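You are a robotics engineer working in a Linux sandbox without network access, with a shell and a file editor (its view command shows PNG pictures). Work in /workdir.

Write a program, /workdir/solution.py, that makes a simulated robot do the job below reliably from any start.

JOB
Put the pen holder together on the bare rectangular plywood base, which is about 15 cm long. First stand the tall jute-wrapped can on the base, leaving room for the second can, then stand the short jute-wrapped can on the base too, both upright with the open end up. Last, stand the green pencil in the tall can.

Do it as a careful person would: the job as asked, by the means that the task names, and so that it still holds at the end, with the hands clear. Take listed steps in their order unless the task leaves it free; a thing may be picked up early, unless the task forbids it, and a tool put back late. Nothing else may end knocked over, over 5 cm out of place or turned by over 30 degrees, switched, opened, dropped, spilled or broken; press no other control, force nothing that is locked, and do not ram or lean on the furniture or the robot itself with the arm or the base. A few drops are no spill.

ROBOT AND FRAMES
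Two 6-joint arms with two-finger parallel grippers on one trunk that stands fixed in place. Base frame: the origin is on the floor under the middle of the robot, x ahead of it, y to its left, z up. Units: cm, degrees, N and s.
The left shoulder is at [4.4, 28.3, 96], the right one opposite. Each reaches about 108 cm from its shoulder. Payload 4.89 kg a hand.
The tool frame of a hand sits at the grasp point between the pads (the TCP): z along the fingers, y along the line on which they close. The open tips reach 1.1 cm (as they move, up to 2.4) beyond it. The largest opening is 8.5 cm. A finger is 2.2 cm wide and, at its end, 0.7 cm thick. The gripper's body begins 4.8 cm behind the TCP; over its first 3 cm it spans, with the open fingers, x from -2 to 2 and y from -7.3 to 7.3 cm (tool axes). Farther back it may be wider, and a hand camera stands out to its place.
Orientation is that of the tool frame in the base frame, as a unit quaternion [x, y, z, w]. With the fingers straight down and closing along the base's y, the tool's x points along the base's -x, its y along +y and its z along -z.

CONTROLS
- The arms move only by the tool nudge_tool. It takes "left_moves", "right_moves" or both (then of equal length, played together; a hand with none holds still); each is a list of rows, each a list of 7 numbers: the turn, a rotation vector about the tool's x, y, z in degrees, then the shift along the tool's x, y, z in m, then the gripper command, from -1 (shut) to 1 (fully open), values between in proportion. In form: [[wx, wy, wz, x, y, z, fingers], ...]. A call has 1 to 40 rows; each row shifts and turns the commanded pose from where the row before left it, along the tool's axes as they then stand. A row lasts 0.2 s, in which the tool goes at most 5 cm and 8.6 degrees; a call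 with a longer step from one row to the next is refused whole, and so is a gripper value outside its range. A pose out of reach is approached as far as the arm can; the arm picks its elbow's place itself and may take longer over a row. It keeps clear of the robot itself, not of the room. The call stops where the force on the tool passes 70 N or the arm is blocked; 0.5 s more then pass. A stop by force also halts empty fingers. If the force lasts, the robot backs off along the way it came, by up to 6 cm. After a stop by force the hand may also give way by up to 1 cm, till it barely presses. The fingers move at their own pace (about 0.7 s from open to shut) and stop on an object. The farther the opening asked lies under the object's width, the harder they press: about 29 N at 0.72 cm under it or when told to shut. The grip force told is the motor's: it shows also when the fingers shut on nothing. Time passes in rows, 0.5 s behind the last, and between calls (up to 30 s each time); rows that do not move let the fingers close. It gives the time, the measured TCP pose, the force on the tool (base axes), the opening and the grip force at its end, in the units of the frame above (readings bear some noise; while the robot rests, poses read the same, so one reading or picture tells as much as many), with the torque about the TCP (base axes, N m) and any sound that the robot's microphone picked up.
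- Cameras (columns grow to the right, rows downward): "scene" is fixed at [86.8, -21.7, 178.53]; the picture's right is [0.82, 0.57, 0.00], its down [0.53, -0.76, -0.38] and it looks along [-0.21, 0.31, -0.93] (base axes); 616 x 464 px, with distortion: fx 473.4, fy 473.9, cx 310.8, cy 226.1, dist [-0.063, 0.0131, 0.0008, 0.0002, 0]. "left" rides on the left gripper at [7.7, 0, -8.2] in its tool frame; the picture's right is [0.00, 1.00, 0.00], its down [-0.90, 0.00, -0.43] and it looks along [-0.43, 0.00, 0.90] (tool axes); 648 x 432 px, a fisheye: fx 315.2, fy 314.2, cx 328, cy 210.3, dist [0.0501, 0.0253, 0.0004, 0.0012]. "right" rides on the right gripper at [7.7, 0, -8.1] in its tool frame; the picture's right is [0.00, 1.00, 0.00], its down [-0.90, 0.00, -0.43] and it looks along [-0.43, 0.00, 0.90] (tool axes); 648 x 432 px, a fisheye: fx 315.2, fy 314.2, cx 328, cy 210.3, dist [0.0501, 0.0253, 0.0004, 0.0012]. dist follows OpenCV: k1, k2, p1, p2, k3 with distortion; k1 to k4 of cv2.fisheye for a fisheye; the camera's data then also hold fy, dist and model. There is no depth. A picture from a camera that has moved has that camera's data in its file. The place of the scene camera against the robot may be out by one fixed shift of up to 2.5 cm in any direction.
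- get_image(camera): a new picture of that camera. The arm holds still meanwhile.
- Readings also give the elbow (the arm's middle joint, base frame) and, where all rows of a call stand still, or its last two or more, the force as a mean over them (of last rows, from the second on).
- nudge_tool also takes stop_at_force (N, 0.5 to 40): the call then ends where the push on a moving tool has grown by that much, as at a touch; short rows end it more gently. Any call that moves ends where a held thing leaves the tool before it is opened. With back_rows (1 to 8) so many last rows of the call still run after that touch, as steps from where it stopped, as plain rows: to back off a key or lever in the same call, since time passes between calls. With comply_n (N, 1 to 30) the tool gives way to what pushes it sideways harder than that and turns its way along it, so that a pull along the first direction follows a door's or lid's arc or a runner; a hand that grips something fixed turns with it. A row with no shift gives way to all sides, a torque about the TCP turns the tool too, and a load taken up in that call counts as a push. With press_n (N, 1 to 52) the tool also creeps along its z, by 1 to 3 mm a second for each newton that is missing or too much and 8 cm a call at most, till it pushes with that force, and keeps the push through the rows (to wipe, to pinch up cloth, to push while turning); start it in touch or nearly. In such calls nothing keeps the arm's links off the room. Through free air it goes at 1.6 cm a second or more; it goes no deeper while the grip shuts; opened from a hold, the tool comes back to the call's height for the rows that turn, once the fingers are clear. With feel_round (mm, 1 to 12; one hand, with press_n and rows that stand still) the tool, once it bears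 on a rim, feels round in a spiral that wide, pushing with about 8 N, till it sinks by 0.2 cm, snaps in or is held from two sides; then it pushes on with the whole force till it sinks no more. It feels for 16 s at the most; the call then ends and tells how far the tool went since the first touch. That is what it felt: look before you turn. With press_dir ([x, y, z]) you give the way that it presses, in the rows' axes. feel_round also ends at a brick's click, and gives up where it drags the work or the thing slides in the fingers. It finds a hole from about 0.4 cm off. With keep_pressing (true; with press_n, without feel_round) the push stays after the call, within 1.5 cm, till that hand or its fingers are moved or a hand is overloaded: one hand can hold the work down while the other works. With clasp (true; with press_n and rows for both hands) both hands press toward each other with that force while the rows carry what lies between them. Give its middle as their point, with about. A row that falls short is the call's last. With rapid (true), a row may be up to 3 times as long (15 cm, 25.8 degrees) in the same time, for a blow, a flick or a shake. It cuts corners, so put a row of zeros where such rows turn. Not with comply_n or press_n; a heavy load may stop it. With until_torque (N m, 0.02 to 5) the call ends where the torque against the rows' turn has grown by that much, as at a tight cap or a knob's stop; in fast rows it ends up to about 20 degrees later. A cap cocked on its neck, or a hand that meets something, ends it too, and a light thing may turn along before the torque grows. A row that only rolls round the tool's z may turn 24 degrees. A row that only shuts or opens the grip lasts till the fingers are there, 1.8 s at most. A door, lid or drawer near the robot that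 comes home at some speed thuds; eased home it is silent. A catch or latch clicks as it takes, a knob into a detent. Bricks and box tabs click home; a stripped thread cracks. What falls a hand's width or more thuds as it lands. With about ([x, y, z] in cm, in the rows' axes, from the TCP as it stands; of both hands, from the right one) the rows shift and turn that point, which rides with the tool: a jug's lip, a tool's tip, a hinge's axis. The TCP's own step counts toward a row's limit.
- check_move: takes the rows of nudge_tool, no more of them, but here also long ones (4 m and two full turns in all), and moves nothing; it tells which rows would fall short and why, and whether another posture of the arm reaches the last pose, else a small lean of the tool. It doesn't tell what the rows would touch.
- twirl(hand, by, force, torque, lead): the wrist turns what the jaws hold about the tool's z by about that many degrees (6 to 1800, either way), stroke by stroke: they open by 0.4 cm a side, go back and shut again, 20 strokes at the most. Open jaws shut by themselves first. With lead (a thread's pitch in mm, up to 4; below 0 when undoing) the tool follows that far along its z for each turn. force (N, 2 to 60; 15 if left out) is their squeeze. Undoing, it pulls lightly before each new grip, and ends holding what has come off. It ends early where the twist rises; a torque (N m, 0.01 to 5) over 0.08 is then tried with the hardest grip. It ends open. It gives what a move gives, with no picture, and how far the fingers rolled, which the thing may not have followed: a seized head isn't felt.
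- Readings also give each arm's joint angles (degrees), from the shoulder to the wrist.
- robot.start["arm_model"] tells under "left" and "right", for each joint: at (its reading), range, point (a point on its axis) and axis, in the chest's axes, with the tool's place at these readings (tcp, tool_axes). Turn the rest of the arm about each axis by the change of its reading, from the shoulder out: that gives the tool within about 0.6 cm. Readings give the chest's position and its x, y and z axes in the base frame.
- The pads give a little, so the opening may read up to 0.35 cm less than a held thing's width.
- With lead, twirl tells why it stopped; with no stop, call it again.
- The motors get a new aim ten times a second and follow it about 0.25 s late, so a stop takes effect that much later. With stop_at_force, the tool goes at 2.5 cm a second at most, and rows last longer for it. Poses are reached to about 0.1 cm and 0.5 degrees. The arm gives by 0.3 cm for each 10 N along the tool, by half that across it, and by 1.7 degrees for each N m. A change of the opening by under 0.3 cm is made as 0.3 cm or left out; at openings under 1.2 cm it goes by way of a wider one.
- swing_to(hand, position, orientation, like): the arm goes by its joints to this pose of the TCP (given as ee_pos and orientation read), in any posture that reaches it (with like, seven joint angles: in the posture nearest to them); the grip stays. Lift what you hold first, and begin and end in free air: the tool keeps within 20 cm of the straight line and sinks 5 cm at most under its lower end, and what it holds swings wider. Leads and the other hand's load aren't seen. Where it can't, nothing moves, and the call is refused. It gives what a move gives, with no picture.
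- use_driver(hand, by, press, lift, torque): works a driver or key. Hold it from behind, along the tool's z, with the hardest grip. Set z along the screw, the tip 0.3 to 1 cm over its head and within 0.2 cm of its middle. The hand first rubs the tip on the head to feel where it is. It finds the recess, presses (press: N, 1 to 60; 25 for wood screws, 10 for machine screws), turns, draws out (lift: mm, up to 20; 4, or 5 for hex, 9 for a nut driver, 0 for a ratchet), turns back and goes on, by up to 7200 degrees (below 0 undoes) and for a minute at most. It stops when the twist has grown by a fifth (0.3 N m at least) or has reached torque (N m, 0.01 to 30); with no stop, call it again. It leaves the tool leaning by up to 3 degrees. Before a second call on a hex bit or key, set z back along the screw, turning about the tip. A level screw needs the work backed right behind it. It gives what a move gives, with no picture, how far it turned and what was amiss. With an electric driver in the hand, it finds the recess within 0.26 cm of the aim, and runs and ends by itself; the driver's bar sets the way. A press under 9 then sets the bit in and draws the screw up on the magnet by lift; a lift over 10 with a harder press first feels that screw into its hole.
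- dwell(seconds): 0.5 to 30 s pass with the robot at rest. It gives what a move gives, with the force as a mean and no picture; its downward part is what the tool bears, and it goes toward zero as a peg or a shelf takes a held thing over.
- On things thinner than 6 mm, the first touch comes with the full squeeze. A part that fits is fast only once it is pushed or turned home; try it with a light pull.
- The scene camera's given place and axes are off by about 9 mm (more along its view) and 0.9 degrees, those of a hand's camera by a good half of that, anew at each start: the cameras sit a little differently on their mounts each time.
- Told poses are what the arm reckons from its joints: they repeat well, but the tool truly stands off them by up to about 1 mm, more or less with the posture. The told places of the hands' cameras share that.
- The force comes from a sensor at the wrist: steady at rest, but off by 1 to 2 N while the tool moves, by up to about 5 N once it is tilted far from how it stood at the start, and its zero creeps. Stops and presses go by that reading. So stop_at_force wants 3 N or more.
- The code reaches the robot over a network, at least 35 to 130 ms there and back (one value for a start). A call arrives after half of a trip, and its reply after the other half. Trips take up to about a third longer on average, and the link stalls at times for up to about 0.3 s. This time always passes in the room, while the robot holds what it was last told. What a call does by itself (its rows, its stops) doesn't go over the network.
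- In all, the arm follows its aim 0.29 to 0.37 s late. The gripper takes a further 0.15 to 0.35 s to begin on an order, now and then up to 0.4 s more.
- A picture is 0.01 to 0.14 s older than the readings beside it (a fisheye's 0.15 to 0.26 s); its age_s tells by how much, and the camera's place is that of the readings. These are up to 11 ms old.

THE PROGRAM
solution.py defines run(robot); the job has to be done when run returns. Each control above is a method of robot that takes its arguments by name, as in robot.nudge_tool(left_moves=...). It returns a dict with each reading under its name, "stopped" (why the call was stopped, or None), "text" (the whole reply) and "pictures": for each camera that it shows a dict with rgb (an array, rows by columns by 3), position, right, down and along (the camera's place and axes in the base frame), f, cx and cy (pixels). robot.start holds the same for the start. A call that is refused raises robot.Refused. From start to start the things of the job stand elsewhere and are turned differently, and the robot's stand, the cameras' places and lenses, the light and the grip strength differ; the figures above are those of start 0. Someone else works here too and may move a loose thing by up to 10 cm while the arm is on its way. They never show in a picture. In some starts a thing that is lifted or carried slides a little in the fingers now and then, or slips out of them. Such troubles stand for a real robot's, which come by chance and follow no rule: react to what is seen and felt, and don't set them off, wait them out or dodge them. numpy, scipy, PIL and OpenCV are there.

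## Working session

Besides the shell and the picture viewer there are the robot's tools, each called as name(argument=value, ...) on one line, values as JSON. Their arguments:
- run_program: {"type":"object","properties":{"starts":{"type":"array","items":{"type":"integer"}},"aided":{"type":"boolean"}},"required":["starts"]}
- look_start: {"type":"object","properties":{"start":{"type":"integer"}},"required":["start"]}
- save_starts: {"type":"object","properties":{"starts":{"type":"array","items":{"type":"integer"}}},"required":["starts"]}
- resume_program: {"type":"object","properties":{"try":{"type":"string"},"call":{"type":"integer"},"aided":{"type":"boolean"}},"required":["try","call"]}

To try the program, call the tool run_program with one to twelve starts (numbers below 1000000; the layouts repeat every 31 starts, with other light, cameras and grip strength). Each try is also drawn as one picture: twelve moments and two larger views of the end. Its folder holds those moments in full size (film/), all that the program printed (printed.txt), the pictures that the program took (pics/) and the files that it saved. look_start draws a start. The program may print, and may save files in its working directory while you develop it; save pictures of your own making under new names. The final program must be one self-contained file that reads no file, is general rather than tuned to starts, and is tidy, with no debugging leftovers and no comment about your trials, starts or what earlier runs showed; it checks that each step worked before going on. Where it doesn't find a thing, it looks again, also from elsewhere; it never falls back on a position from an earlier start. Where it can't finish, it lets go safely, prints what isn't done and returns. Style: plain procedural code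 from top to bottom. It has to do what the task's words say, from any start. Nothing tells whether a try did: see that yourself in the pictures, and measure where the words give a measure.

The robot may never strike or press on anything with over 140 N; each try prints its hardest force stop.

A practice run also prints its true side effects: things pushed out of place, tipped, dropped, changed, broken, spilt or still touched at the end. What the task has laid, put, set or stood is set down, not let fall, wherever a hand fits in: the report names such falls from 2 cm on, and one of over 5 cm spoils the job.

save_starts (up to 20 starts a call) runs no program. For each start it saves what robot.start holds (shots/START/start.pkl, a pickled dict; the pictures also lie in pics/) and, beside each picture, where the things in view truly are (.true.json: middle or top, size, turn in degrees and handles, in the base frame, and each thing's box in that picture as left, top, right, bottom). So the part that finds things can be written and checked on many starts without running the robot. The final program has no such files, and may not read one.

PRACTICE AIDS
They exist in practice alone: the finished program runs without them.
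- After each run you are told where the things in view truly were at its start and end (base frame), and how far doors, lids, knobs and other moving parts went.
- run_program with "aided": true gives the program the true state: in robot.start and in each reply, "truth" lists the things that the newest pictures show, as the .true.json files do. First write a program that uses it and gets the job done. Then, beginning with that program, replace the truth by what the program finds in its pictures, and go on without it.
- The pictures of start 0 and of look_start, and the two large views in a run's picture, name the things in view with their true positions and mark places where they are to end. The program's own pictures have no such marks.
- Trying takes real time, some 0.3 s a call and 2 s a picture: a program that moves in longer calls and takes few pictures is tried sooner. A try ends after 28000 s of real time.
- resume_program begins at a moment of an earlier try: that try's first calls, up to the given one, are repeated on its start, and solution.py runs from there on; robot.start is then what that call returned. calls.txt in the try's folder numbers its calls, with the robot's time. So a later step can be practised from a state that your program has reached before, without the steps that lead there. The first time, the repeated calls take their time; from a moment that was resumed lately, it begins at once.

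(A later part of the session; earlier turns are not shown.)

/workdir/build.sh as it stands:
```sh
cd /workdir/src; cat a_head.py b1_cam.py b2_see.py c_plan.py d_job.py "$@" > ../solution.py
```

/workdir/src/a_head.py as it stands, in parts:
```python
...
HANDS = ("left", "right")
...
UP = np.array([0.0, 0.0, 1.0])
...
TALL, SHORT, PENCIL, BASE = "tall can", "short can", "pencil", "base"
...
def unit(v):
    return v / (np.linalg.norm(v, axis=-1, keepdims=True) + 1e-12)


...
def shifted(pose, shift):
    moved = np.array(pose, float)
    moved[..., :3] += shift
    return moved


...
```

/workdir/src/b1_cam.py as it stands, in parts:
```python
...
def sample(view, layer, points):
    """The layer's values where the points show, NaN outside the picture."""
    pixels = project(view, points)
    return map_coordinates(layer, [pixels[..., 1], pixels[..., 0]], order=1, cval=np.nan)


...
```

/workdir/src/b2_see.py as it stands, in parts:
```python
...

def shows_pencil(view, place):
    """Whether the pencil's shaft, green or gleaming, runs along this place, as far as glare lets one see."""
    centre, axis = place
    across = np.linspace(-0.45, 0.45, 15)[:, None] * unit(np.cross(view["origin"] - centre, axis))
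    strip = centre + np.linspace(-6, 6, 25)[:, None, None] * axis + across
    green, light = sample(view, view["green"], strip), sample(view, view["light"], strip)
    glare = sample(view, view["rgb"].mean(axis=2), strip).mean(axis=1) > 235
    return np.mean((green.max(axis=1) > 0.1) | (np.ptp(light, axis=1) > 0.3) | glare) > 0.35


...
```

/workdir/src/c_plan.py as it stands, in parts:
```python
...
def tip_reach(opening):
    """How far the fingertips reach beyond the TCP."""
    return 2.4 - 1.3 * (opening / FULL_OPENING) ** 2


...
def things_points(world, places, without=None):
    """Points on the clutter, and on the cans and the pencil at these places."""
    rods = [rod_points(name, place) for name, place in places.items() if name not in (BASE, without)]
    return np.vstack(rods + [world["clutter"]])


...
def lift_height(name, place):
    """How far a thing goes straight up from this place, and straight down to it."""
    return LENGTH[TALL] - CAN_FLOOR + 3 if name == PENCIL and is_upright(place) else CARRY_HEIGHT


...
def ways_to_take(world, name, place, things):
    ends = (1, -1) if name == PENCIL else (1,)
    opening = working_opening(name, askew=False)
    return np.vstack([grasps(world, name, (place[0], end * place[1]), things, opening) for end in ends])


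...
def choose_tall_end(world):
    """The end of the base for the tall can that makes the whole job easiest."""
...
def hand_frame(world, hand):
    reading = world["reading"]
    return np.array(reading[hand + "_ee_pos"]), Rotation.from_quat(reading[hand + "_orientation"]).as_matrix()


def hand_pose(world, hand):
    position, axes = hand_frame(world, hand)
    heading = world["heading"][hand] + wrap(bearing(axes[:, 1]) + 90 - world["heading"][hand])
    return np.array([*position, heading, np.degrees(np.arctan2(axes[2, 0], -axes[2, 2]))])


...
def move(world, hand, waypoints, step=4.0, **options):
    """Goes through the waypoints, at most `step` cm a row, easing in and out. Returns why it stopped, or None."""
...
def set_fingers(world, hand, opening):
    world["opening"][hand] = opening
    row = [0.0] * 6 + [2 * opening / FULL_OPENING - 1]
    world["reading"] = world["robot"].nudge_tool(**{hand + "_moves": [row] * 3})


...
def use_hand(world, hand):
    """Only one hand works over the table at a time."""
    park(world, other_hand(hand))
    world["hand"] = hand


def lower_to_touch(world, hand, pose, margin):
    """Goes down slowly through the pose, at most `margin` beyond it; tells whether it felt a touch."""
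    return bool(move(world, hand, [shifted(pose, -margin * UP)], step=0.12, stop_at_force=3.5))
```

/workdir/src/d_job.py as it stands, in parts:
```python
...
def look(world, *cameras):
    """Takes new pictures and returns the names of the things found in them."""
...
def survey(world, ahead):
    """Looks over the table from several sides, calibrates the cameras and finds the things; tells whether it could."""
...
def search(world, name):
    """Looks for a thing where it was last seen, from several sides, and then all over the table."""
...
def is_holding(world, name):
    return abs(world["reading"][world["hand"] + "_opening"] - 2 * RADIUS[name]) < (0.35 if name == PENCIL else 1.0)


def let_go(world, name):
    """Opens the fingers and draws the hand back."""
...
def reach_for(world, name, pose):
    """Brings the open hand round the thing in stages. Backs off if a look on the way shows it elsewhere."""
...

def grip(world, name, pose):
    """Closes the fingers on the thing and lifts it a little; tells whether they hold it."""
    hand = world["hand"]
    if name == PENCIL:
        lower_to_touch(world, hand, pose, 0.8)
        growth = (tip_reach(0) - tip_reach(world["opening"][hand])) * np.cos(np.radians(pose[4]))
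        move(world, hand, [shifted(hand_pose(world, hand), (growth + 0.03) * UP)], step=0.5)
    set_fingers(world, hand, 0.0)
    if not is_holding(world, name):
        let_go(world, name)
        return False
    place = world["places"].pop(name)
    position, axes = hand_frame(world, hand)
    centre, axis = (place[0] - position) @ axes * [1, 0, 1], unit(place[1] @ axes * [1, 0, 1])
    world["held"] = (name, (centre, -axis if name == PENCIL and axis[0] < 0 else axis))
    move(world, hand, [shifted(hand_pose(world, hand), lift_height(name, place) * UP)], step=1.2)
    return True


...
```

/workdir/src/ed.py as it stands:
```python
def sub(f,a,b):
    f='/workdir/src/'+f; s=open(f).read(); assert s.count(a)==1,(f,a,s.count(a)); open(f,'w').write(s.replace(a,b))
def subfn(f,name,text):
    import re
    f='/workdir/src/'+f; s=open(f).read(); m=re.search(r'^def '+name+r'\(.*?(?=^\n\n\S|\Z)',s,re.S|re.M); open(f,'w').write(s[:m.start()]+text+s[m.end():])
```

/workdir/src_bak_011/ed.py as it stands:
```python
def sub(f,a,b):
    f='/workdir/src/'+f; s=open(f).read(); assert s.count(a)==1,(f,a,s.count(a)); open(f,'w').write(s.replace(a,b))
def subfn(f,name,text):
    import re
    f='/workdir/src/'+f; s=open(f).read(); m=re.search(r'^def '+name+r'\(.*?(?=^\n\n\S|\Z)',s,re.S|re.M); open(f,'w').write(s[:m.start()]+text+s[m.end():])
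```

run_program(starts=[93,94,95,96,97,98,99,100,101,102,103,47], aided=true)

```text
start 93: the program ran to its end; ended at 364 s after 241 calls; force stops 0; side effects: none; picture: runs/016_start93/film.png
truly, at the start (base frame, cm): tall jute-wrapped can middle [99.3, 15.5, 83.8], turned 171.0 degrees; plywood base middle [92.6, 3.2, 78.3], turned -174.0 degrees; short jute-wrapped can middle [93.2, -7.4, 81.5], turned 21.0 degrees; pencil middle [81.0, 19.1, 78.4], turned 58.0 degrees
truly, at the end (base frame, cm): tall jute-wrapped can middle [96.0, 3.5, 84.4], turned 171.0 degrees; plywood base middle [92.6, 3.2, 78.3], turned -174.0 degrees; short jute-wrapped can middle [89.3, 2.8, 82.1], turned 30.0 degrees; pencil middle [94.6, 2.4, 88.1], turned -149.0 degrees
truly, parts that move: glue gun trigger turns from 0 (shut) to 24 (open) degrees: -0 at the start, -0 to -0 on the way, -0 at the end; loaded hot glue stick slides from 0 (shut) to 46 (open) mm: 0 at the start, 0 to 0 on the way, 0 at the end
cpu 22.4

start 94: the program ran to its end; ended at 284 s after 214 calls; force stops 0; side effects: none; picture: runs/016_start94/film.png
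truly, at the start (base frame, cm): tall jute-wrapped can middle [98.7, 2.4, 83.8], turned -135.0 degrees; plywood base middle [84.0, 3.0, 78.3], turned 77.0 degrees; short jute-wrapped can middle [80.1, -26.0, 81.5], turned 89.0 degrees; pencil middle [83.6, -9.8, 78.4], turned -177.0 degrees
truly, at the end (base frame, cm): tall jute-wrapped can middle [83.2, -0.1, 84.4], turned -143.0 degrees; plywood base middle [84.0, 3.0, 78.3], turned 77.0 degrees; short jute-wrapped can middle [84.9, 6.2, 82.1], turned 89.0 degrees; pencil middle [83.6, -1.8, 88.1], turned -73.0 degrees
truly, parts that move: glue gun trigger turns from 0 (shut) to 24 (open) degrees: -0 at the start, -0 to -0 on the way, -0 at the end; loaded hot glue stick slides from 0 (shut) to 46 (open) mm: 0 at the start, 0 to 0 on the way, 0 at the end
cpu 21.8

start 95: the program ran to its end; ended at 231 s after 173 calls; force stops 0; side effects: none; picture: runs/016_start95/film.png
truly, at the start (base frame, cm): tall jute-wrapped can middle [104.0, 11.3, 83.8], turned -165.0 degrees; plywood base middle [97.0, -13.1, 78.3], turned -70.0 degrees; short jute-wrapped can middle [72.1, -9.8, 81.5], turned 100.0 degrees; pencil middle [66.1, 13.9, 78.4], turned -97.0 degrees
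truly, at the end (base frame, cm): tall jute-wrapped can middle [95.9, -9.9, 84.4], turned -172.0 degrees; plywood base middle [97.0, -13.1, 78.3], turned -70.0 degrees; short jute-wrapped can middle [98.1, -16.2, 82.1], turned 109.0 degrees; pencil middle [96.9, -11.3, 88.1], turned -55.0 degrees
truly, parts that move: glue gun trigger turns from 0 (shut) to 24 (open) degrees: -0 at the start, -0 to -0 on the way, -0 at the end; loaded hot glue stick slides from 0 (shut) to 46 (open) mm: 0 at the start, 0 to 0 on the way, 0 at the end
cpu 18.7

start 96: the program ran to its end; ended at 247 s after 173 calls; force stops 0; side effects: none; picture: runs/016_start96/film.png
truly, at the start (base frame, cm): tall jute-wrapped can middle [73.7, 0.8, 83.8], turned -92.0 degrees; plywood base middle [83.8, -9.9, 78.3], turned -157.0 degrees; short jute-wrapped can middle [108.8, -21.5, 81.5], turned 140.0 degrees; pencil middle [77.3, 21.0, 78.4], turned -111.0 degrees
truly, at the end (base frame, cm): tall jute-wrapped can middle [87.0, -8.7, 84.4], turned -92.0 degrees; plywood base middle [83.8, -9.9, 78.3], turned -157.0 degrees; short jute-wrapped can middle [81.1, -11.0, 82.1], turned 155.0 degrees; pencil middle [88.3, -9.8, 88.1], turned -36.0 degrees
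truly, parts that move: glue gun trigger turns from 0 (shut) to 24 (open) degrees: -0 at the start, -0 to -0 on the way, -0 at the end; loaded hot glue stick slides from 0 (shut) to 46 (open) mm: 0 at the start, 0 to 0 on the way, 0 at the end
cpu 17.9

start 97: the program ran to its end; ended at 220 s after 150 calls; force stops 0; side effects: none; picture: runs/016_start97/film.png
truly, at the start (base frame, cm): tall jute-wrapped can middle [76.1, 20.3, 83.8], turned 123.0 degrees; plywood base middle [82.5, 7.4, 78.3], turned -169.0 degrees; short jute-wrapped can middle [86.7, -24.0, 81.5], turned 176.0 degrees; pencil middle [97.5, -4.9, 78.4], turned -100.0 degrees
truly, at the end (base frame, cm): tall jute-wrapped can middle [85.8, 8.2, 84.4], turned 124.0 degrees; plywood base middle [82.5, 7.4, 78.3], turned -169.0 degrees; short jute-wrapped can middle [79.4, 6.8, 82.1], turned -162.0 degrees; pencil middle [84.1, 7.9, 88.1], turned 176.0 degrees
truly, parts that move: glue gun trigger turns from 0 (shut) to 24 (open) degrees: -0 at the start, -0 to -0 on the way, -0 at the end; loaded hot glue stick slides from 0 (shut) to 46 (open) mm: 0 at the start, 0 to 0 on the way, 0 at the end
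cpu 16.4

start 98: the program ran to its end; ended at 237 s after 169 calls; force stops 0; side effects: none; picture: runs/016_start98/film.png
truly, at the start (base frame, cm): tall jute-wrapped can middle [81.4, 26.2, 83.8], turned -90.0 degrees; plywood base middle [91.5, -4.0, 78.3], turned -18.0 degrees; short jute-wrapped can middle [101.9, -18.0, 81.5], turned 8.0 degrees; pencil middle [75.5, -8.9, 78.4], turned -128.0 degrees
truly, at the end (base frame, cm): tall jute-wrapped can middle [94.5, -5.3, 84.4], turned -90.0 degrees; plywood base middle [91.5, -4.0, 78.3], turned -18.0 degrees; short jute-wrapped can middle [88.5, -2.7, 82.1], turned 8.0 degrees; pencil middle [92.9, -6.2, 88.1], turned -154.0 degrees
truly, parts that move: glue gun trigger turns from 0 (shut) to 24 (open) degrees: -0 at the start, -0 to -0 on the way, -0 at the end; loaded hot glue stick slides from 0 (shut) to 46 (open) mm: 0 at the start, 0 to 0 on the way, 0 at the end
cpu 17.9

start 99: the program ran to its end; ended at 207 s after 142 calls; force stops 0; side effects: none; picture: runs/016_start99/film.png
truly, at the start (base frame, cm): tall jute-wrapped can middle [67.1, 20.7, 83.8], turned -169.0 degrees; plywood base middle [84.8, -1.8, 78.3], turned 128.0 degrees; short jute-wrapped can middle [91.1, -16.9, 81.5], turned 113.0 degrees; pencil middle [76.0, -16.1, 78.4], turned 174.0 degrees
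truly, at the end (base frame, cm): tall jute-wrapped can middle [82.8, 0.8, 84.4], turned -169.0 degrees; plywood base middle [84.8, -1.8, 78.3], turned 128.0 degrees; short jute-wrapped can middle [86.9, -4.3, 82.1], turned 121.0 degrees; pencil middle [82.5, -1.0, 88.1], turned -118.0 degrees
truly, parts that move: glue gun trigger turns from 0 (shut) to 24 (open) degrees: -0 at the start, -0 to -0 on the way, -0 at the end
cpu 15.3

start 100: the program ran to its end; ended at 233 s after 165 calls; force stops 0; side effects: none; picture: runs/016_start100/film.png
truly, at the start (base frame, cm): tall jute-wrapped can middle [73.5, 29.6, 83.8], turned -3.0 degrees; plywood base middle [89.3, -7.8, 78.3], turned -146.0 degrees; short jute-wrapped can middle [90.3, -24.3, 81.5], turned 40.0 degrees; pencil middle [74.9, 16.6, 78.4], turned 132.0 degrees
truly, at the end (base frame, cm): tall jute-wrapped can middle [92.0, -6.0, 84.4], turned -3.0 degrees; plywood base middle [89.3, -7.8, 78.3], turned -146.0 degrees; short jute-wrapped can middle [86.6, -9.7, 82.1], turned 40.0 degrees; pencil middle [91.3, -5.5, 87.2], turned -42.0 degrees
truly, parts that move: glue gun trigger turns from 0 (shut) to 24 (open) degrees: -0 at the start, -0 to -0 on the way, -0 at the end; loaded hot glue stick slides from 0 (shut) to 46 (open) mm: 0 at the start, 0 to 0 on the way, 0 at the end
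cpu 17.8

start 101: the program ran to its end; ended at 219 s after 160 calls; force stops 0; side effects: none; picture: runs/016_start101/film.png
truly, at the start (base frame, cm): tall jute-wrapped can middle [71.7, 26.9, 83.8], turned -173.0 degrees; plywood base middle [85.8, -4.9, 78.3], turned -60.0 degrees; short jute-wrapped can middle [74.3, -20.7, 81.5], turned 47.0 degrees; pencil middle [89.5, 14.4, 78.4], turned -90.0 degrees
truly, at the end (base frame, cm): tall jute-wrapped can middle [84.3, -2.0, 84.4], turned -174.0 degrees; plywood base middle [85.8, -4.9, 78.3], turned -60.0 degrees; short jute-wrapped can middle [87.3, -7.8, 82.1], turned 45.0 degrees; pencil middle [85.8, -2.6, 88.1], turned 148.0 degrees
truly, parts that move: glue gun trigger turns from 0 (shut) to 24 (open) degrees: -0 at the start, -0 to -0 on the way, -0 at the end; loaded hot glue stick slides from 0 (shut) to 46 (open) mm: 0 at the start, 0 to 0 on the way, 0 at the end
cpu 16.1

start 102: the program ran to its end; ended at 352 s after 256 calls; force stops 0; side effects: none; picture: runs/016_start102/film.png
truly, at the start (base frame, cm): tall jute-wrapped can middle [71.9, 34.8, 83.8], turned -11.0 degrees; plywood base middle [105.5, 12.9, 78.3], turned 37.0 degrees; short jute-wrapped can middle [88.4, -18.9, 81.5], turned -74.0 degrees; pencil middle [73.6, 4.8, 78.4], turned 119.0 degrees
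truly, at the end (base frame, cm): tall jute-wrapped can middle [108.6, 14.9, 84.4], turned 0.0 degrees; plywood base middle [105.5, 12.9, 78.3], turned 37.0 degrees; short jute-wrapped can middle [103.2, 11.1, 82.1], turned -47.0 degrees; pencil middle [110.0, 13.9, 88.1], turned -41.0 degrees
truly, parts that move: glue gun trigger turns from 0 (shut) to 24 (open) degrees: -0 at the start, -0 to -0 on the way, -0 at the end; loaded hot glue stick slides from 0 (shut) to 46 (open) mm: 0 at the start, 0 to 0 on the way, 0 at the end
cpu 23.7

start 103: the program ran to its end; ended at 249 s after 175 calls; force stops 0; side effects: none; picture: runs/016_start103/film.png
truly, at the start (base frame, cm): tall jute-wrapped can middle [88.1, 6.6, 83.8], turned -35.0 degrees; plywood base middle [94.8, -9.4, 78.3], turned 136.0 degrees; short jute-wrapped can middle [68.6, -15.0, 81.5], turned 2.0 degrees; pencil middle [71.7, 7.5, 78.4], turned 175.0 degrees
truly, at the end (base frame, cm): tall jute-wrapped can middle [97.3, -11.7, 84.4], turned -37.0 degrees; plywood base middle [94.8, -9.4, 78.3], turned 136.0 degrees; short jute-wrapped can middle [92.5, -7.1, 82.1], turned 3.0 degrees; pencil middle [98.8, -10.9, 88.1], turned 35.0 degrees
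truly, parts that move: glue gun trigger turns from 0 (shut) to 24 (open) degrees: -0 at the start, -0 to -0 on the way, -0 at the end; loaded hot glue stick slides from 0 (shut) to 46 (open) mm: 0 at the start, 0 to 0 on the way, 0 at the end
cpu 17.9

start 47: the program ran to its end; ended at 229 s after 174 calls; force stops 0; side effects: none; picture: runs/016_start47/film.png
truly, at the start (base frame, cm): tall jute-wrapped can middle [80.3, 18.4, 83.8], turned 72.0 degrees; plywood base middle [97.5, 12.7, 78.3], turned 120.0 degrees; short jute-wrapped can middle [76.5, -35.0, 81.5], turned -20.0 degrees; pencil middle [84.6, -21.6, 78.4], turned 41.0 degrees
truly, at the end (base frame, cm): tall jute-wrapped can middle [99.6, 9.5, 84.4], turned 74.0 degrees; plywood base middle [97.5, 12.7, 78.3], turned 120.0 degrees; short jute-wrapped can middle [96.1, 15.4, 82.1], turned -20.0 degrees; pencil middle [99.1, 11.2, 88.1], turned -74.0 degrees
truly, parts that move: glue gun trigger turns from 0 (shut) to 24 (open) degrees: -0 at the start, -0 to -0 on the way, -0 at the end; loaded hot glue stick slides from 0 (shut) to 46 (open) mm: 0 at the start, 0 to 0 on the way, 0 at the end
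cpu 16.6
```

```bash
cd /workdir && tail -n 22 runs/016_start100/trace.txt | sed 's/<[a-z_<]*//' | cut -c1-190; grep -E 'False|STOP|search|transfer' runs/016_start93/trace.txt | tail -n +7 | cut -c1-150; cd src; cat > t19.py <<'EOF'
for f in 'a_head b1_cam b2_see c_plan d_job data'.split(): exec(open(f'/workdir/src/{f}.py').read())
import warnings; warnings.simplefilter('ignore')
rg=np.random.default_rng(0)
def sc(view,place):
    centre, axis = place
    off=np.linspace(-1.2,1.2,25)
    strip = centre + np.linspace(-6, 6, 25)[:, None, None] * axis + off[:,None]*unit(np.cross(view["origin"] - centre, axis))
    g=np.nanmean(sample(view,view['green'],strip),axis=0); l=np.nanmean(sample(view,view['light'],strip),axis=0)
    return g[7:18].max()-max(g[0],g[-1]), np.ptp(l[7:18]), np.nanmean(sample(view,view['rgb'].mean(2),strip))
A=[];B=[];N=[]
for name,n,view,place,true,z in pickle.load(open('/tmp/still.pkl','rb')):
    if true:
        A.append(sc(view,place)); N.append((name,n)); B.append(sc(view,(place[0]+rg.choice([-1,1])*rg.uniform(3.5,6)*np.cross(UP,place[1]),place[1])))
    else: print('false',name,n,np.array(sc(view,place)))
A=np.array(A);B=np.array(B); np.set_printoptions(precision=3)
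print(np.nanpercentile(A,[0,1,5,50],axis=0)); print(np.nanpercentile(B,[50,90,99,100],axis=0))
for i in np.argsort(A[:,0])[:8]: print(N[i],A[i])
EOF
python t19.py
```

```text
#142 look (scene left) -> {'tall can', 'short can', 'base'} 
#142 reach_for (pencil [ 77.82  13.08  80.73 312.26 -25.  ]) -> True 
#143 lower_to_touch (left [ 77.82  13.08  80.73 312.26 -25.  ] 0.80) -> True 
  #146 t=188.0 move: TRUE pencil ([74.9, 16.6, 80.3], 132.0, 1) [79.9, 80.7] in left [-3.3  -0.16  4.16] open 0.77
#146 grip (pencil [ 77.82  13.08  80.73 312.26 -25.  ]) -> True ([-3.69  0.    4.33] [ 0.91  0.   -0.42])
  #147 t=191.7 move: TRUE pencil ([92.1, -6.2, 102.4], -54.0, 91) [93.8, 111.0] in left [-3.17 -0.07  4.35] open 0.64
  #148 t=197.7 move: TRUE pencil ([92.1, -6.2, 102.4], -62.0, 91) [93.8, 111.0] in left [-3.16 -0.04  4.37] open 0.64
#150 look (right) -> {'tall can', 'short can', 'base'} 
#150 watch_pencil () -> True ([-3.7   0.    4.58] [ 0.89 -0.   -0.45])
  #151 t=206.3 move: TRUE pencil ([92.2, -6.2, 89.6], -63.0, 91) [81.0, 98.2] in left [-3.2  -0.1   4.32] open 0.64
  #152 t=210.3 move: TRUE pencil ([92.2, -6.1, 88.2], -34.0, 91) [79.6, 96.8] in left [-3.19 -0.07  4.31] open 0.64
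#152 lower_to_touch (left [ 90.48  -4.12  91.89 307.24  65.02] 0.80) -> True 
  #153 t=212.2 set_fingers: TRUE pencil ([91.0, -5.2, 87.7], -39.0, 104) [79.4, 96.1] in left [-4.25  0.34  3.21] open 2.4
  #154 t=215.0 move: TRUE pencil ([91.3, -5.5, 87.2], -42.0, 107) [79.0, 95.4] in left [-10.27   0.21  12.72] open 2.4
#155 let_go (pencil) -> None 
#159 look (scene left right) -> {'tall can', 'short can', 'base'} 
#159 find_standing_pencil  -> None 
#164 look (scene left) -> {'tall can', 'short can', 'base'} 
#164 find_standing_pencil  -> ([91.08 -5.58 87.59] [-0.3   0.21  0.93]) 
#164 search_cans_for_pencil () -> True 
#164 do_step (pencil 0) -> True 
Done: both cans stand on the base and the pencil stands in the tall can.
#24 plan_transfer  -> (0.00 [99.14 15.26 86.98 15.   35.    0.   27.    0.  ] [95.92  3.49 87.58 15.   35.    0.   27.    0.  ] None) 
#66 plan_transfer  -> (0.15 [93.11 -7.55 82.28  0.   35.    0.   27.    0.15] [89.34  2.73 82.88  7.5  35.    0.   27.    0.  ] None) 
#116 plan_transfer  -> (4.55 [ 83.87  23.59  80.71  57.85 -25.     0.    48.     0.88] [93.58  2.61 93.19 15.   65.    0.   48.    3.45] None) 
  #132 STOP move<grip<g<pick<do_step<g<do_job stopped in row 4 (left hand): the held thing left the tool; the commanded pose is now the measured one
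#162 search_cans_for_pencil () -> True 
#162 plan_transfer  -> (4.55 [ 84.38  23.49  80.71  57.63 -25.     0.    48.     0.88] [93.58  2.61 93.19 15.   65.    0.   48.    3.45] None) 
  #180 STOP move<travel<g<bring_pencil_over<carry_pencil<do_step<g<do_job stopped in row 7 (left hand): the held thing left the tool; the commanded po
#180 travel (left [ 93.5    2.59 107.06  15.    65.25]) -> False 
#209 search_cans_for_pencil () -> True 
#209 plan_transfer  -> (4.79 [ 84.9   19.11  80.71  46.53 -25.     0.    48.     1.22] [93.58  2.61 93.19 15.   65.    0.   48.    3.45] None) 
#239 search_cans_for_pencil () -> True 
false 007_start6 114 [ -0.01   0.03 234.35]
false 008_start36 134 [  0.2    0.17 167.49]
false 013_start41 204 [ 0.3   0.49 77.98]
false 013_start41 208 [ 0.17  0.96 68.1 ]
[[ -0.026   0.056  46.056]
 [  0.054   0.071  52.422]
 [  0.095   0.122  75.533]
 [  0.363   0.343 128.073]]
[[ -0.003   0.102 139.23 ]
 [  0.006   0.238 194.755]
 [  0.024   0.384 239.809]
 [  0.03    0.497 254.205]]
('013_start69', 216) [ -0.026   0.326 114.97 ]
('013_start69', 193) [ -0.017   0.217 124.128]
('013_start69', 212) [  0.035   0.363 111.855]
('013_start69', 189) [  0.052   0.296 109.895]
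('011_start62', 128) [  0.061   0.439 200.254]
('010_start43', 215) [  0.076   0.422 196.585]
('015_start79', 289) [  0.079   0.254 145.338]
('015_start79', 570) [  0.085   0.282 128.877]
```

View /workdir/runs/016_start100/film.png

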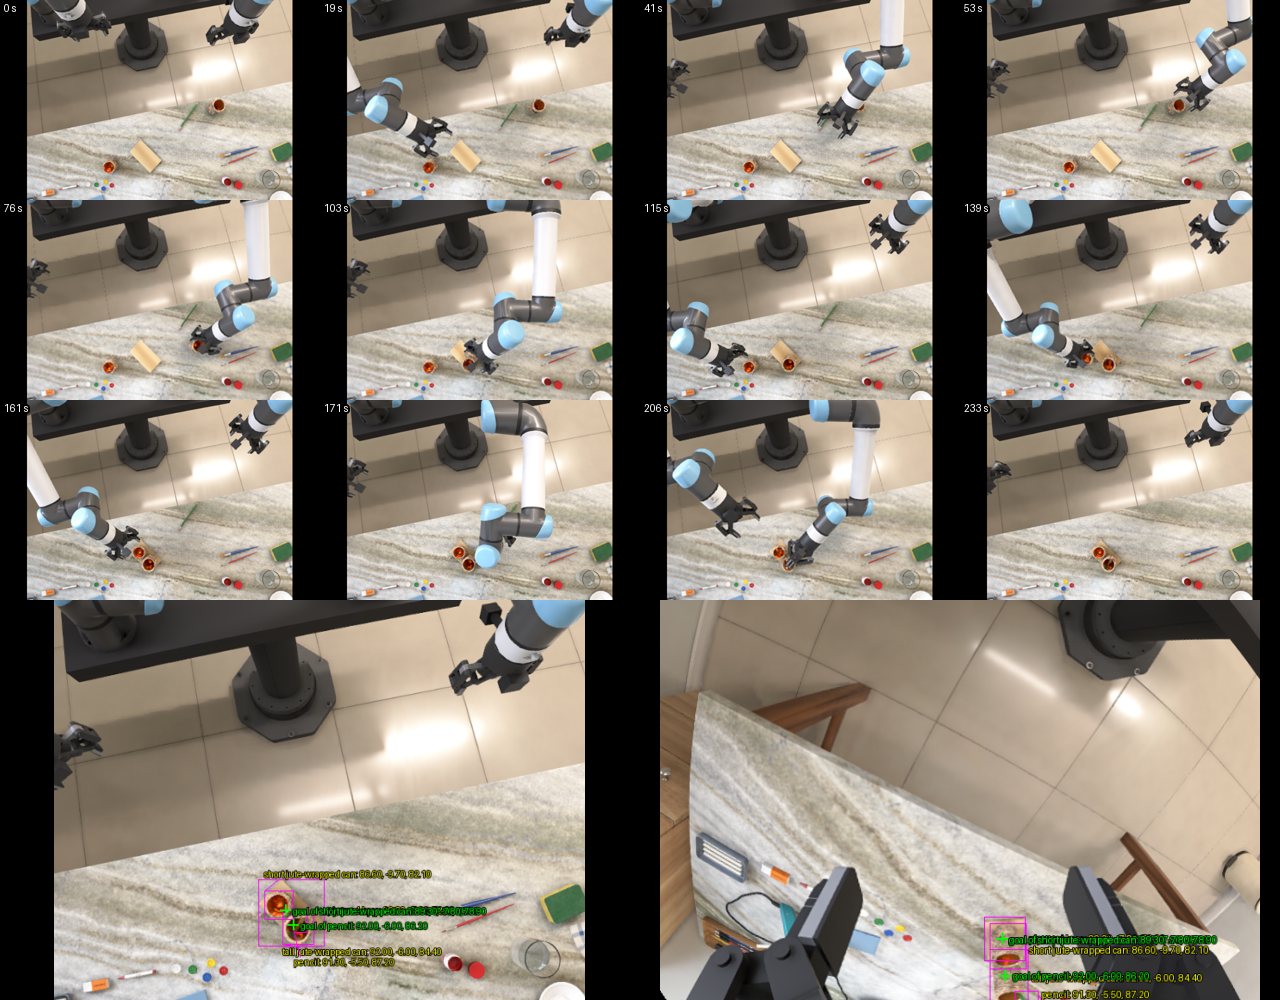

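```bash
cd /workdir/src && python - <<'EOF'
from ed import *
subfn('b2_see.py','shows_pencil','''def shows_pencil(view, place):
    """Whether a streak runs along this place that is greener than its sides, or that gleams."""
    centre, axis = place
    across = np.linspace(-1.2, 1.2, 25)[:, None] * unit(np.cross(view["origin"] - centre, axis))
    strip = centre + np.linspace(-6, 6, 25)[:, None, None] * axis + across
    green, light = (np.nan_to_num(sample(view, view[layer], strip)).mean(axis=0) for layer in ("green", "light"))
    sides = min(max(green[0], green[-1]), 0.04)
    return green[7:-7].max() > sides + 0.03 or np.ptp(light[7:-7]) > 0.35
''')
for f in 'a_head b1_cam b2_see c_plan d_job data'.split(): exec(open(f'/workdir/src/{f}.py').read())
import collections
C=collections.Counter(); rg=np.random.default_rng(0)
for name,n,view,place,true,z in pickle.load(open('/tmp/still.pkl','rb')):
    if true:
        C['true',bool(shows_pencil(view,place))]+=1
        if not shows_pencil(view,place): print(name,n)
        C['off',bool(shows_pencil(view,(place[0]+rg.choice([-1,1])*rg.uniform(3.5,6)*np.cross(UP,place[1]),place[1])))]+=1
print(C)
EOF
grep -B6 -A3 'left the tool' ../runs/016_start93/trace.txt ../runs/013_start{39,42}/trace.txt -h | grep -E 'TRUE|STOP|lower' | sed 's/<[a-z_<]*//' | cut -c1-170
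```

```text
013_start69 193
013_start69 216
Counter({('true', True): 325, ('off', False): 318, ('off', True): 9, ('true', False): 2})
#129 lower_to_touch (left [ 83.87  23.59  80.71  57.85 -25.  ] 0.80) -> True 
  #131 t=171.5 set_fingers: TRUE pencil ([81.2, 19.0, 78.4], 59.0, 1) [78.0, 78.8] in left [-3.89  0.09  4.4 ] open 0.76
  #132 STOP move stopped in row 4 (left hand): the held thing left the tool; the commanded pose is now the measured one
  #132 t=173.4 move: TRUE pencil ([81.5, 19.0, 78.4], 57.0, 55) [77.8, 78.9] in left [-2.89  0.34  6.17] open 0.0
  #133 t=177.6 move: TRUE pencil ([81.5, 19.0, 78.4], 57.0, 54) [77.8, 78.9] in left [-28.95 -19.01   5.29] open 0.0
#176 lower_to_touch (left [ 84.38  23.49  80.71  57.63 -25.  ] 0.80) -> True 
  #178 t=251.1 set_fingers: TRUE pencil ([81.5, 19.0, 78.4], 58.0, 54) [77.8, 78.9] in left [-3.99  0.07  4.48] open 0.76
  #179 t=252.7 move: TRUE pencil ([81.5, 19.0, 80.3], 58.0, 54) [79.8, 80.9] in left [-3.95  0.06  4.52] open 0.76
  #180 STOP move stopped in row 7 (left hand): the held thing left the tool; the commanded pose is now the measured one
  #180 t=254.8 move: TRUE pencil ([81.3, 15.2, 78.4], 46.0, 54) [77.8, 78.9] in left [-1.82 -2.16 13.64] open 0.0
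#129 lower_to_touch (left [ 89.52  18.91  80.7   90.33 -25.  ] 0.80) -> True 
  #131 t=167.2 set_fingers: TRUE pencil ([89.6, 14.4, 78.4], -90.0, 1) [78.0, 78.8] in left [-3.15  0.01  4.12] open 0.76
  #132 STOP move stopped in row 4 (left hand): the held thing left the tool; the commanded pose is now the measured one
  #132 t=168.9 move: TRUE pencil ([89.4, 14.4, 78.4], -90.0, 36) [77.8, 78.9] in left [-2.29 -0.2   5.94] open 0.0
#132 lower_to_touch (right [ 73.27   2.35  80.69  82.95 -18.  ] 0.80) -> True 
  #134 t=181.9 set_fingers: TRUE pencil ([72.7, -2.7, 78.4], 84.0, 5) [78.0, 78.8] in right [-4.11  0.06  3.93] open 0.67
  #135 t=183.5 move: TRUE pencil ([72.7, -2.7, 80.3], 84.0, 6) [79.9, 80.8] in right [-4.11  0.08  3.95] open 0.67
  #136 STOP move stopped in row 7 (right hand): the held thing left the tool; the commanded pose is now the measured one
  #136 t=185.7 move: TRUE pencil ([77.2, -7.4, 78.4], 70.0, 36) [77.8, 78.9] in right [-4.58 -6.25 13.57] open 0.0
```

```bash
cd /workdir && python - <<'EOF'
import re,glob,numpy as np
n=0
for f in sorted(glob.glob('runs/0*/trace.txt')):
    held=None; out={}; ev=[]
    for l in open(f):
        m=re.match(r'#\d+ grip \((tall can|short can|pencil).*-> True',l)
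        if m: held=m[1]; p0=last.get(held) 
        if re.match(r'#\d+ let_go',l) or 'hook' in l or 'left the tool' in l:
            if 'left the tool' in l: ev.append('OUT '+str(held))
            held=None
        m=re.search(r't=[\d.]+ (\S+): TRUE (tall can|short can|pencil).* in \w+ \[(.*?)\] open ([\d.]+)',l)
        if m:
            last=globals().get('last',{}); p=np.array(m[3].split(),float); last[m[2]]=p
            if held==m[2] and 'let_go' not in m[1] and 'lower' not in m[1] and p0 is not None: out[held]=max(out.get(held,0),round(float(np.linalg.norm(p-p0)),1))
    n+=1
    if ev or any(v>.45 for v in out.values()): print(f.split('/')[1],out,ev)
print(n)
EOF
```

```text
005_start7 {'tall can': 2.1, 'short can': 0.1, 'pencil': 0.1} []
006_start0 {'tall can': 0.1, 'short can': 0.5, 'pencil': 0.1} []
006_start9 {'tall can': 0.7, 'short can': 0.3, 'pencil': 0.1} ['OUT pencil']
007_start17 {'tall can': 0.1, 'short can': 2.6, 'pencil': 0.1} []
007_start8 {'tall can': 0.2, 'short can': 0.1, 'pencil': 0.3} ['OUT pencil']
008_start35 {'tall can': 1.1, 'short can': 2.0, 'pencil': 0.1} []
009_start66 {'tall can': 0.2, 'short can': 0.6, 'pencil': 0.1} []
009_start77 {'tall can': 1.7, 'short can': 1.9, 'pencil': 0.2} []
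010_start41 {'tall can': 1.3, 'short can': 0.1, 'pencil': 0.2} []
011_start40 {'tall can': 0.1, 'short can': 0.6, 'pencil': 0.2} []
011_start63 {'tall can': 0.5, 'short can': 0.2, 'pencil': 0.1} []
011_start67 {'tall can': 3.2, 'short can': 0.1, 'pencil': 0.1} []
013_start39 {'tall can': 0.1, 'short can': 0.1, 'pencil': 0.1} ['OUT None']
013_start41 {'tall can': 0.1, 'short can': 2.0, 'pencil': 0.2} []
013_start42 {'tall can': 0.1, 'short can': 0.1, 'pencil': 0.2} ['OUT pencil']
013_start69 {'tall can': 0.1, 'short can': 0.1, 'pencil': 0.2} ['OUT pencil', 'OUT pencil', 'OUT pencil']
014_start72 {'tall can': 0.6, 'short can': 2.1, 'pencil': 0.3} ['OUT pencil', 'OUT pencil', 'OUT pencil']
016_start102 {'tall can': 2.3, 'short can': 2.2, 'pencil': 0.1} ['OUT pencil']
016_start103 {'tall can': 2.0, 'short can': 0.1, 'pencil': 0.1} []
016_start93 {'tall can': 0.1, 'short can': 0.1, 'pencil': 32.5} ['OUT None', 'OUT pencil']
016_start95 {'tall can': 0.1, 'short can': 2.1, 'pencil': 0.2} []
87
```

```bash
cd /workdir/src && python - <<'EOF'
from ed import *
subfn('d_job.py','grip','''def grip(world, name, pose):
    """Closes the fingers on the thing and lifts it clear; tells whether they hold it."""
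    hand = world["hand"]
    if name == PENCIL:
        lower_to_touch(world, hand, pose)
        growth = (tip_reach(0) - tip_reach(world["opening"][hand])) * np.cos(np.radians(pose[4]))
        move(world, hand, [shifted(hand_pose(world, hand), (growth + 0.03) * UP)], step=0.5)
    set_fingers(world, hand, 0.0)
    if is_holding(world, name):
        place = world["places"].pop(name)
        position, axes = hand_frame(world, hand)
        centre, axis = (place[0] - position) @ axes * [1, 0, 1], unit(place[1] @ axes * [1, 0, 1])
        world["held"] = (name, (centre, -axis if name == PENCIL and axis[0] < 0 else axis))
        move(world, hand, [shifted(hand_pose(world, hand), lift_height(name, place) * UP)], step=1.2)
    if not is_holding(world, name):
        let_go(world, name)
    return world["held"] is not None
''')
subfn('c_plan.py','lower_to_touch','''def lower_to_touch(world, hand, pose):
    """Goes down slowly until the hand feels a touch, or is a little below the pose."""
    move(world, hand, [shifted(pose, -0.8 * UP)], step=0.12, stop_at_force=3.5)


''')
sub('d_job.py','lower_to_touch(world, hand, pose, 0.8)','lower_to_touch(world, hand, pose)')
EOF
cat > h6.py <<'EOF'

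def do_job(world):
    survey(world, 81); world['tall_end'] = choose_tall_end(world)
    P = world['places']
    for off in (0, -0.1, 0.1, -0.17, 0.15, 0.2, 0.25, 0.3):
        look(world, 'scene', world['hand'])
        takes = ways_to_take(world, PENCIL, P[PENCIL], things_points(world, P, PENCIL))
        takes = takes[takes[:, 6] == 48]; take = takes[takes[:, 7].argmin()]
        hand = HANDS[int(take[5])]; use_hand(world, hand); pose = take[:5]
        if not reach_for(world, PENCIL, pose): continue
        rd = lambda: f"z {world['reading'][hand + '_ee_pos'][2]} F {world['reading'][hand + '_force'][2]} o {world['reading'][hand + '_opening']} g {world['reading'][hand + '_finger_force']}"
        lower_to_touch(world, hand, pose); s = [rd()]
        growth = (tip_reach(0) - tip_reach(world["opening"][hand])) * np.cos(np.radians(pose[4]))
        move(world, hand, [shifted(hand_pose(world, hand), (growth + 0.03 + off) * UP)], step=0.5); s.append(rd())
        set_fingers(world, hand, 0.0); s.append(rd()); p0 = hand_pose(world, hand)
        move(world, hand, [shifted(p0, 2 * UP)], step=1.2); s.append(rd())
        if is_holding(world, PENCIL):
            move(world, hand, [p0 + [0, 0, 8, 0, 20], p0 + [0, 0, 2, 0, 0]]); s.append(rd())
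            move(world, hand, [shifted(p0, .15 * UP)], step=.5)
        print('EXP', off, ' | '.join(s)); let_go(world, PENCIL)
EOF
sh ../build.sh e_dev.py h6.py; tail -n 8 c_plan.py | cat -A | cut -c1-60
```

```text
    world["hand"] = hand$
$
$
def lower_to_touch(world, hand, pose):$
    """Goes down slowly until the hand feels a touch, or is 
    move(world, hand, [shifted(pose, -0.8 * UP)], step=0.12,
$
$
```

run_program(starts=[93,39,42], aided=true)

```text
start 93: the program ran to its end; ended at 295 s after 210 calls; force stops 0; side effects: none; picture: runs/017_start93/film.png
truly, at the start (base frame, cm): tall jute-wrapped can middle [99.3, 15.5, 83.8], turned 171.0 degrees; plywood base middle [92.6, 3.2, 78.3], turned -174.0 degrees; short jute-wrapped can middle [93.2, -7.4, 81.5], turned 21.0 degrees; pencil middle [81.0, 19.1, 78.4], turned 58.0 degrees
truly, at the end (base frame, cm): tall jute-wrapped can middle [99.3, 15.5, 83.8], turned 171.0 degrees; plywood base middle [92.6, 3.2, 78.3], turned -174.0 degrees; short jute-wrapped can middle [93.2, -7.4, 81.5], turned 21.0 degrees; pencil middle [81.3, 19.0, 78.4], turned 57.0 degrees
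cpu 17.1

start 39: the program ran to its end; ended at 275 s after 206 calls; force stops 0; side effects: none; picture: runs/017_start39/film.png
truly, at the start (base frame, cm): tall jute-wrapped can middle [71.7, 26.9, 83.8], turned -173.0 degrees; plywood base middle [85.8, -4.9, 78.3], turned -60.0 degrees; short jute-wrapped can middle [74.3, -20.7, 81.5], turned 47.0 degrees; pencil middle [89.5, 14.4, 78.4], turned -90.0 degrees
truly, at the end (base frame, cm): tall jute-wrapped can middle [71.7, 26.9, 83.8], turned -173.0 degrees; plywood base middle [85.8, -4.9, 78.3], turned -60.0 degrees; short jute-wrapped can middle [74.3, -20.7, 81.5], turned 47.0 degrees; pencil middle [90.1, 14.4, 78.4], turned -90.0 degrees
truly, parts that move: loaded hot glue stick slides from 0 (shut) to 46 (open) mm: 0 at the start, 0 to 0 on the way, 0 at the end; glue gun trigger turns from 0 (shut) to 24 (open) degrees: -0 at the start, -0 to -0 on the way, -0 at the end
cpu 17.0

start 42: the program ran to its end; ended at 292 s after 209 calls; force stops 0; side effects: none; picture: runs/017_start42/film.png
truly, at the start (base frame, cm): tall jute-wrapped can middle [96.1, 13.3, 83.8], turned 95.0 degrees; plywood base middle [101.8, -11.0, 78.3], turned -6.0 degrees; short jute-wrapped can middle [83.1, -13.5, 81.5], turned -31.0 degrees; pencil middle [72.6, -2.7, 78.4], turned 83.0 degrees
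truly, at the end (base frame, cm): tall jute-wrapped can middle [96.1, 13.3, 83.8], turned 95.0 degrees; plywood base middle [101.8, -11.0, 78.3], turned -6.0 degrees; short jute-wrapped can middle [83.1, -13.5, 81.5], turned -31.0 degrees; pencil middle [71.2, -5.0, 78.4], turned 85.0 degrees
cpu 16.5
```

```bash
cd /workdir && grep -h EXP runs/017_*/trace.txt
```

```text
EXP 0 z 80.61 F 0.9 o 3.04 g 0.0 | z 80.77 F -0.8 o 3.04 g 0.0 | z 80.76 F -1.0 o 0.76 g 26.3 | z 82.74 F -0.5 o 0.76 g 26.8 | z 82.82 F 0.1 o 0.76 g 27.3
EXP -0.1 z 80.59 F 0.6 o 2.99 g 0.1 | z 80.67 F -0.3 o 2.99 g 0.0 | z 80.66 F 0.2 o 0.69 g 26.3 | z 82.66 F -0.8 o 0.69 g 26.6 | z 82.68 F 0.0 o 0.64 g 26.4
EXP 0.1 z 80.59 F 0.8 o 3.04 g 0.1 | z 80.9 F 0.6 o 3.04 g 0.0 | z 80.92 F 0.9 o 0.69 g 26.4 | z 82.68 F -0.8 o 0.0 g 21.6
EXP -0.17 z 80.59 F 0.0 o 3.04 g 0.2 | z 80.59 F 0.0 o 3.04 g 0.1 | z 80.64 F 0.9 o 0.71 g 27.3 | z 82.64 F -0.7 o 0.0 g 19.2
EXP 0.15 z 80.56 F 0.2 o 3.04 g 0.1 | z 80.89 F -0.4 o 3.04 g 0.0 | z 80.89 F -0.1 o 0.69 g 26.2 | z 82.9 F -0.3 o 0.69 g 26.6 | z 82.91 F 0.3 o 0.69 g 26.4
EXP 0.2 z 80.6 F 0.5 o 2.99 g 0.1 | z 80.89 F -0.9 o 2.99 g 0.1 | z 80.89 F -0.7 o 0.69 g 25.6 | z 82.94 F -0.6 o 0.69 g 26.4 | z 82.93 F 0.0 o 0.69 g 25.8
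EXP 0.25 z 80.58 F 0.7 o 2.99 g 0.1 | z 81.0 F -0.8 o 2.99 g 0.0 | z 81.31 F 4.9 o 0.0 g 20.8 | z 82.97 F -0.6 o 0.0 g 20.7
EXP 0.3 z 80.59 F 0.7 o 2.97 g 0.7 | z 81.04 F -0.8 o 2.97 g 0.0 | z 81.31 F 4.1 o 0.0 g 21.7 | z 83.06 F -0.4 o 0.0 g 21.7
EXP 0 z 80.62 F 1.8 o 3.0 g 0.1 | z 80.82 F 1.3 o 3.0 g 0.0 | z 80.86 F 2.3 o 0.67 g 29.4 | z 82.77 F 0.8 o 0.67 g 29.4 | z 82.93 F 1.5 o 0.67 g 29.0
EXP -0.1 z 80.61 F 1.7 o 2.97 g 0.0 | z 80.72 F 0.9 o 2.97 g 0.1 | z 80.7 F 0.9 o 0.67 g 29.2 | z 82.71 F 0.6 o 0.67 g 29.1 | z 83.32 F 1.4 o 0.0 g 23.7
EXP 0.1 z 80.63 F 2.2 o 3.05 g 0.3 | z 80.94 F 1.2 o 3.05 g 0.0 | z 80.94 F 1.2 o 0.64 g 29.5 | z 82.91 F 0.9 o 0.64 g 29.2 | z 82.96 F 1.0 o 0.64 g 29.5
EXP -0.17 z 80.63 F 1.9 o 3.05 g 0.1 | z 80.63 F 1.2 o 3.05 g 0.1 | z 80.69 F 2.8 o 0.67 g 29.3 | z 82.62 F 0.6 o 0.67 g 29.2 | z 82.76 F 1.1 o 0.67 g 29.3
EXP 0.15 z 80.62 F 2.2 o 3.0 g 0.1 | z 80.92 F 0.7 o 3.0 g 0.1 | z 80.94 F 1.3 o 0.67 g 29.0 | z 82.93 F 0.1 o 0.67 g 29.8 | z 83.0 F 1.4 o 0.67 g 29.2
EXP 0.2 z 80.64 F 1.7 o 3.05 g 0.1 | z 80.98 F 0.1 o 3.05 g 0.1 | z 81.33 F 7.2 o 0.0 g 19.7 | z 82.88 F 0.4 o 0.0 g 23.8
EXP 0.25 z 80.61 F 2.1 o 2.97 g 0.2 | z 81.03 F 0.4 o 2.97 g 0.0 | z 81.33 F 7.2 o 0.0 g 24.3 | z 83.01 F 0.6 o 0.0 g 24.1
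EXP 0.3 z 80.63 F 1.6 o 2.97 g 0.1 | z 81.05 F 0.7 o 2.97 g 0.1 | z 81.33 F 6.8 o 0.0 g 20.2 | z 82.01 F 0.9 o 0.0 g 24.3
EXP 0 z 80.6 F -0.7 o 3.04 g 0.0 | z 80.79 F -1.2 o 3.04 g 0.1 | z 80.81 F -0.8 o 0.68 g 26.2 | z 82.77 F -1.4 o 0.68 g 25.2 | z 82.79 F -0.5 o 0.68 g 25.6
EXP -0.1 z 80.58 F -0.4 o 2.95 g 0.0 | z 80.58 F -1.0 o 2.95 g 0.1 | z 80.67 F -0.4 o 0.68 g 25.6 | z 82.68 F -1.1 o 0.68 g 25.2 | z 82.68 F -0.9 o 0.68 g 25.4
EXP 0.1 z 80.59 F -0.5 o 3.04 g 0.0 | z 80.89 F -0.6 o 3.04 g 0.2 | z 80.9 F -0.5 o 0.65 g 25.2 | z 82.84 F -1.1 o 0.65 g 25.1 | z 82.92 F -0.6 o 0.65 g 25.5
EXP -0.17 z 80.59 F 0.3 o 2.95 g 0.1 | z 80.59 F -0.4 o 2.95 g 0.0 | z 80.65 F 1.0 o 0.68 g 25.1 | z 82.62 F -1.1 o 0.68 g 25.6 | z 82.69 F -0.8 o 0.68 g 25.3
EXP 0.15 z 80.58 F -0.2 o 3.04 g 0.2 | z 80.9 F -0.9 o 3.04 g 0.0 | z 80.9 F -0.9 o 0.65 g 25.3 | z 82.89 F -1.7 o 0.65 g 24.9 | z 82.97 F -0.9 o 0.65 g 26.0
EXP 0.2 z 80.59 F -0.4 o 3.01 g 0.0 | z 80.98 F -0.8 o 3.01 g 0.0 | z 81.31 F 5.6 o 0.0 g 15.4 | z 82.79 F -1.1 o 0.0 g 21.2
EXP 0.25 z 80.6 F -0.2 o 3.01 g 0.1 | z 80.99 F -0.6 o 3.01 g 0.1 | z 81.31 F 4.3 o 0.0 g 16.0 | z 82.8 F -1.4 o 0.0 g 21.3
EXP 0.3 z 80.58 F -0.2 o 3.01 g 0.1 | z 81.03 F -1.3 o 3.01 g 0.0 | z 81.03 F -1.3 o 0.65 g 25.1 | z 83.06 F -1.7 o 0.65 g 24.6 | z 83.08 F -0.5 o 0.65 g 24.9
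```

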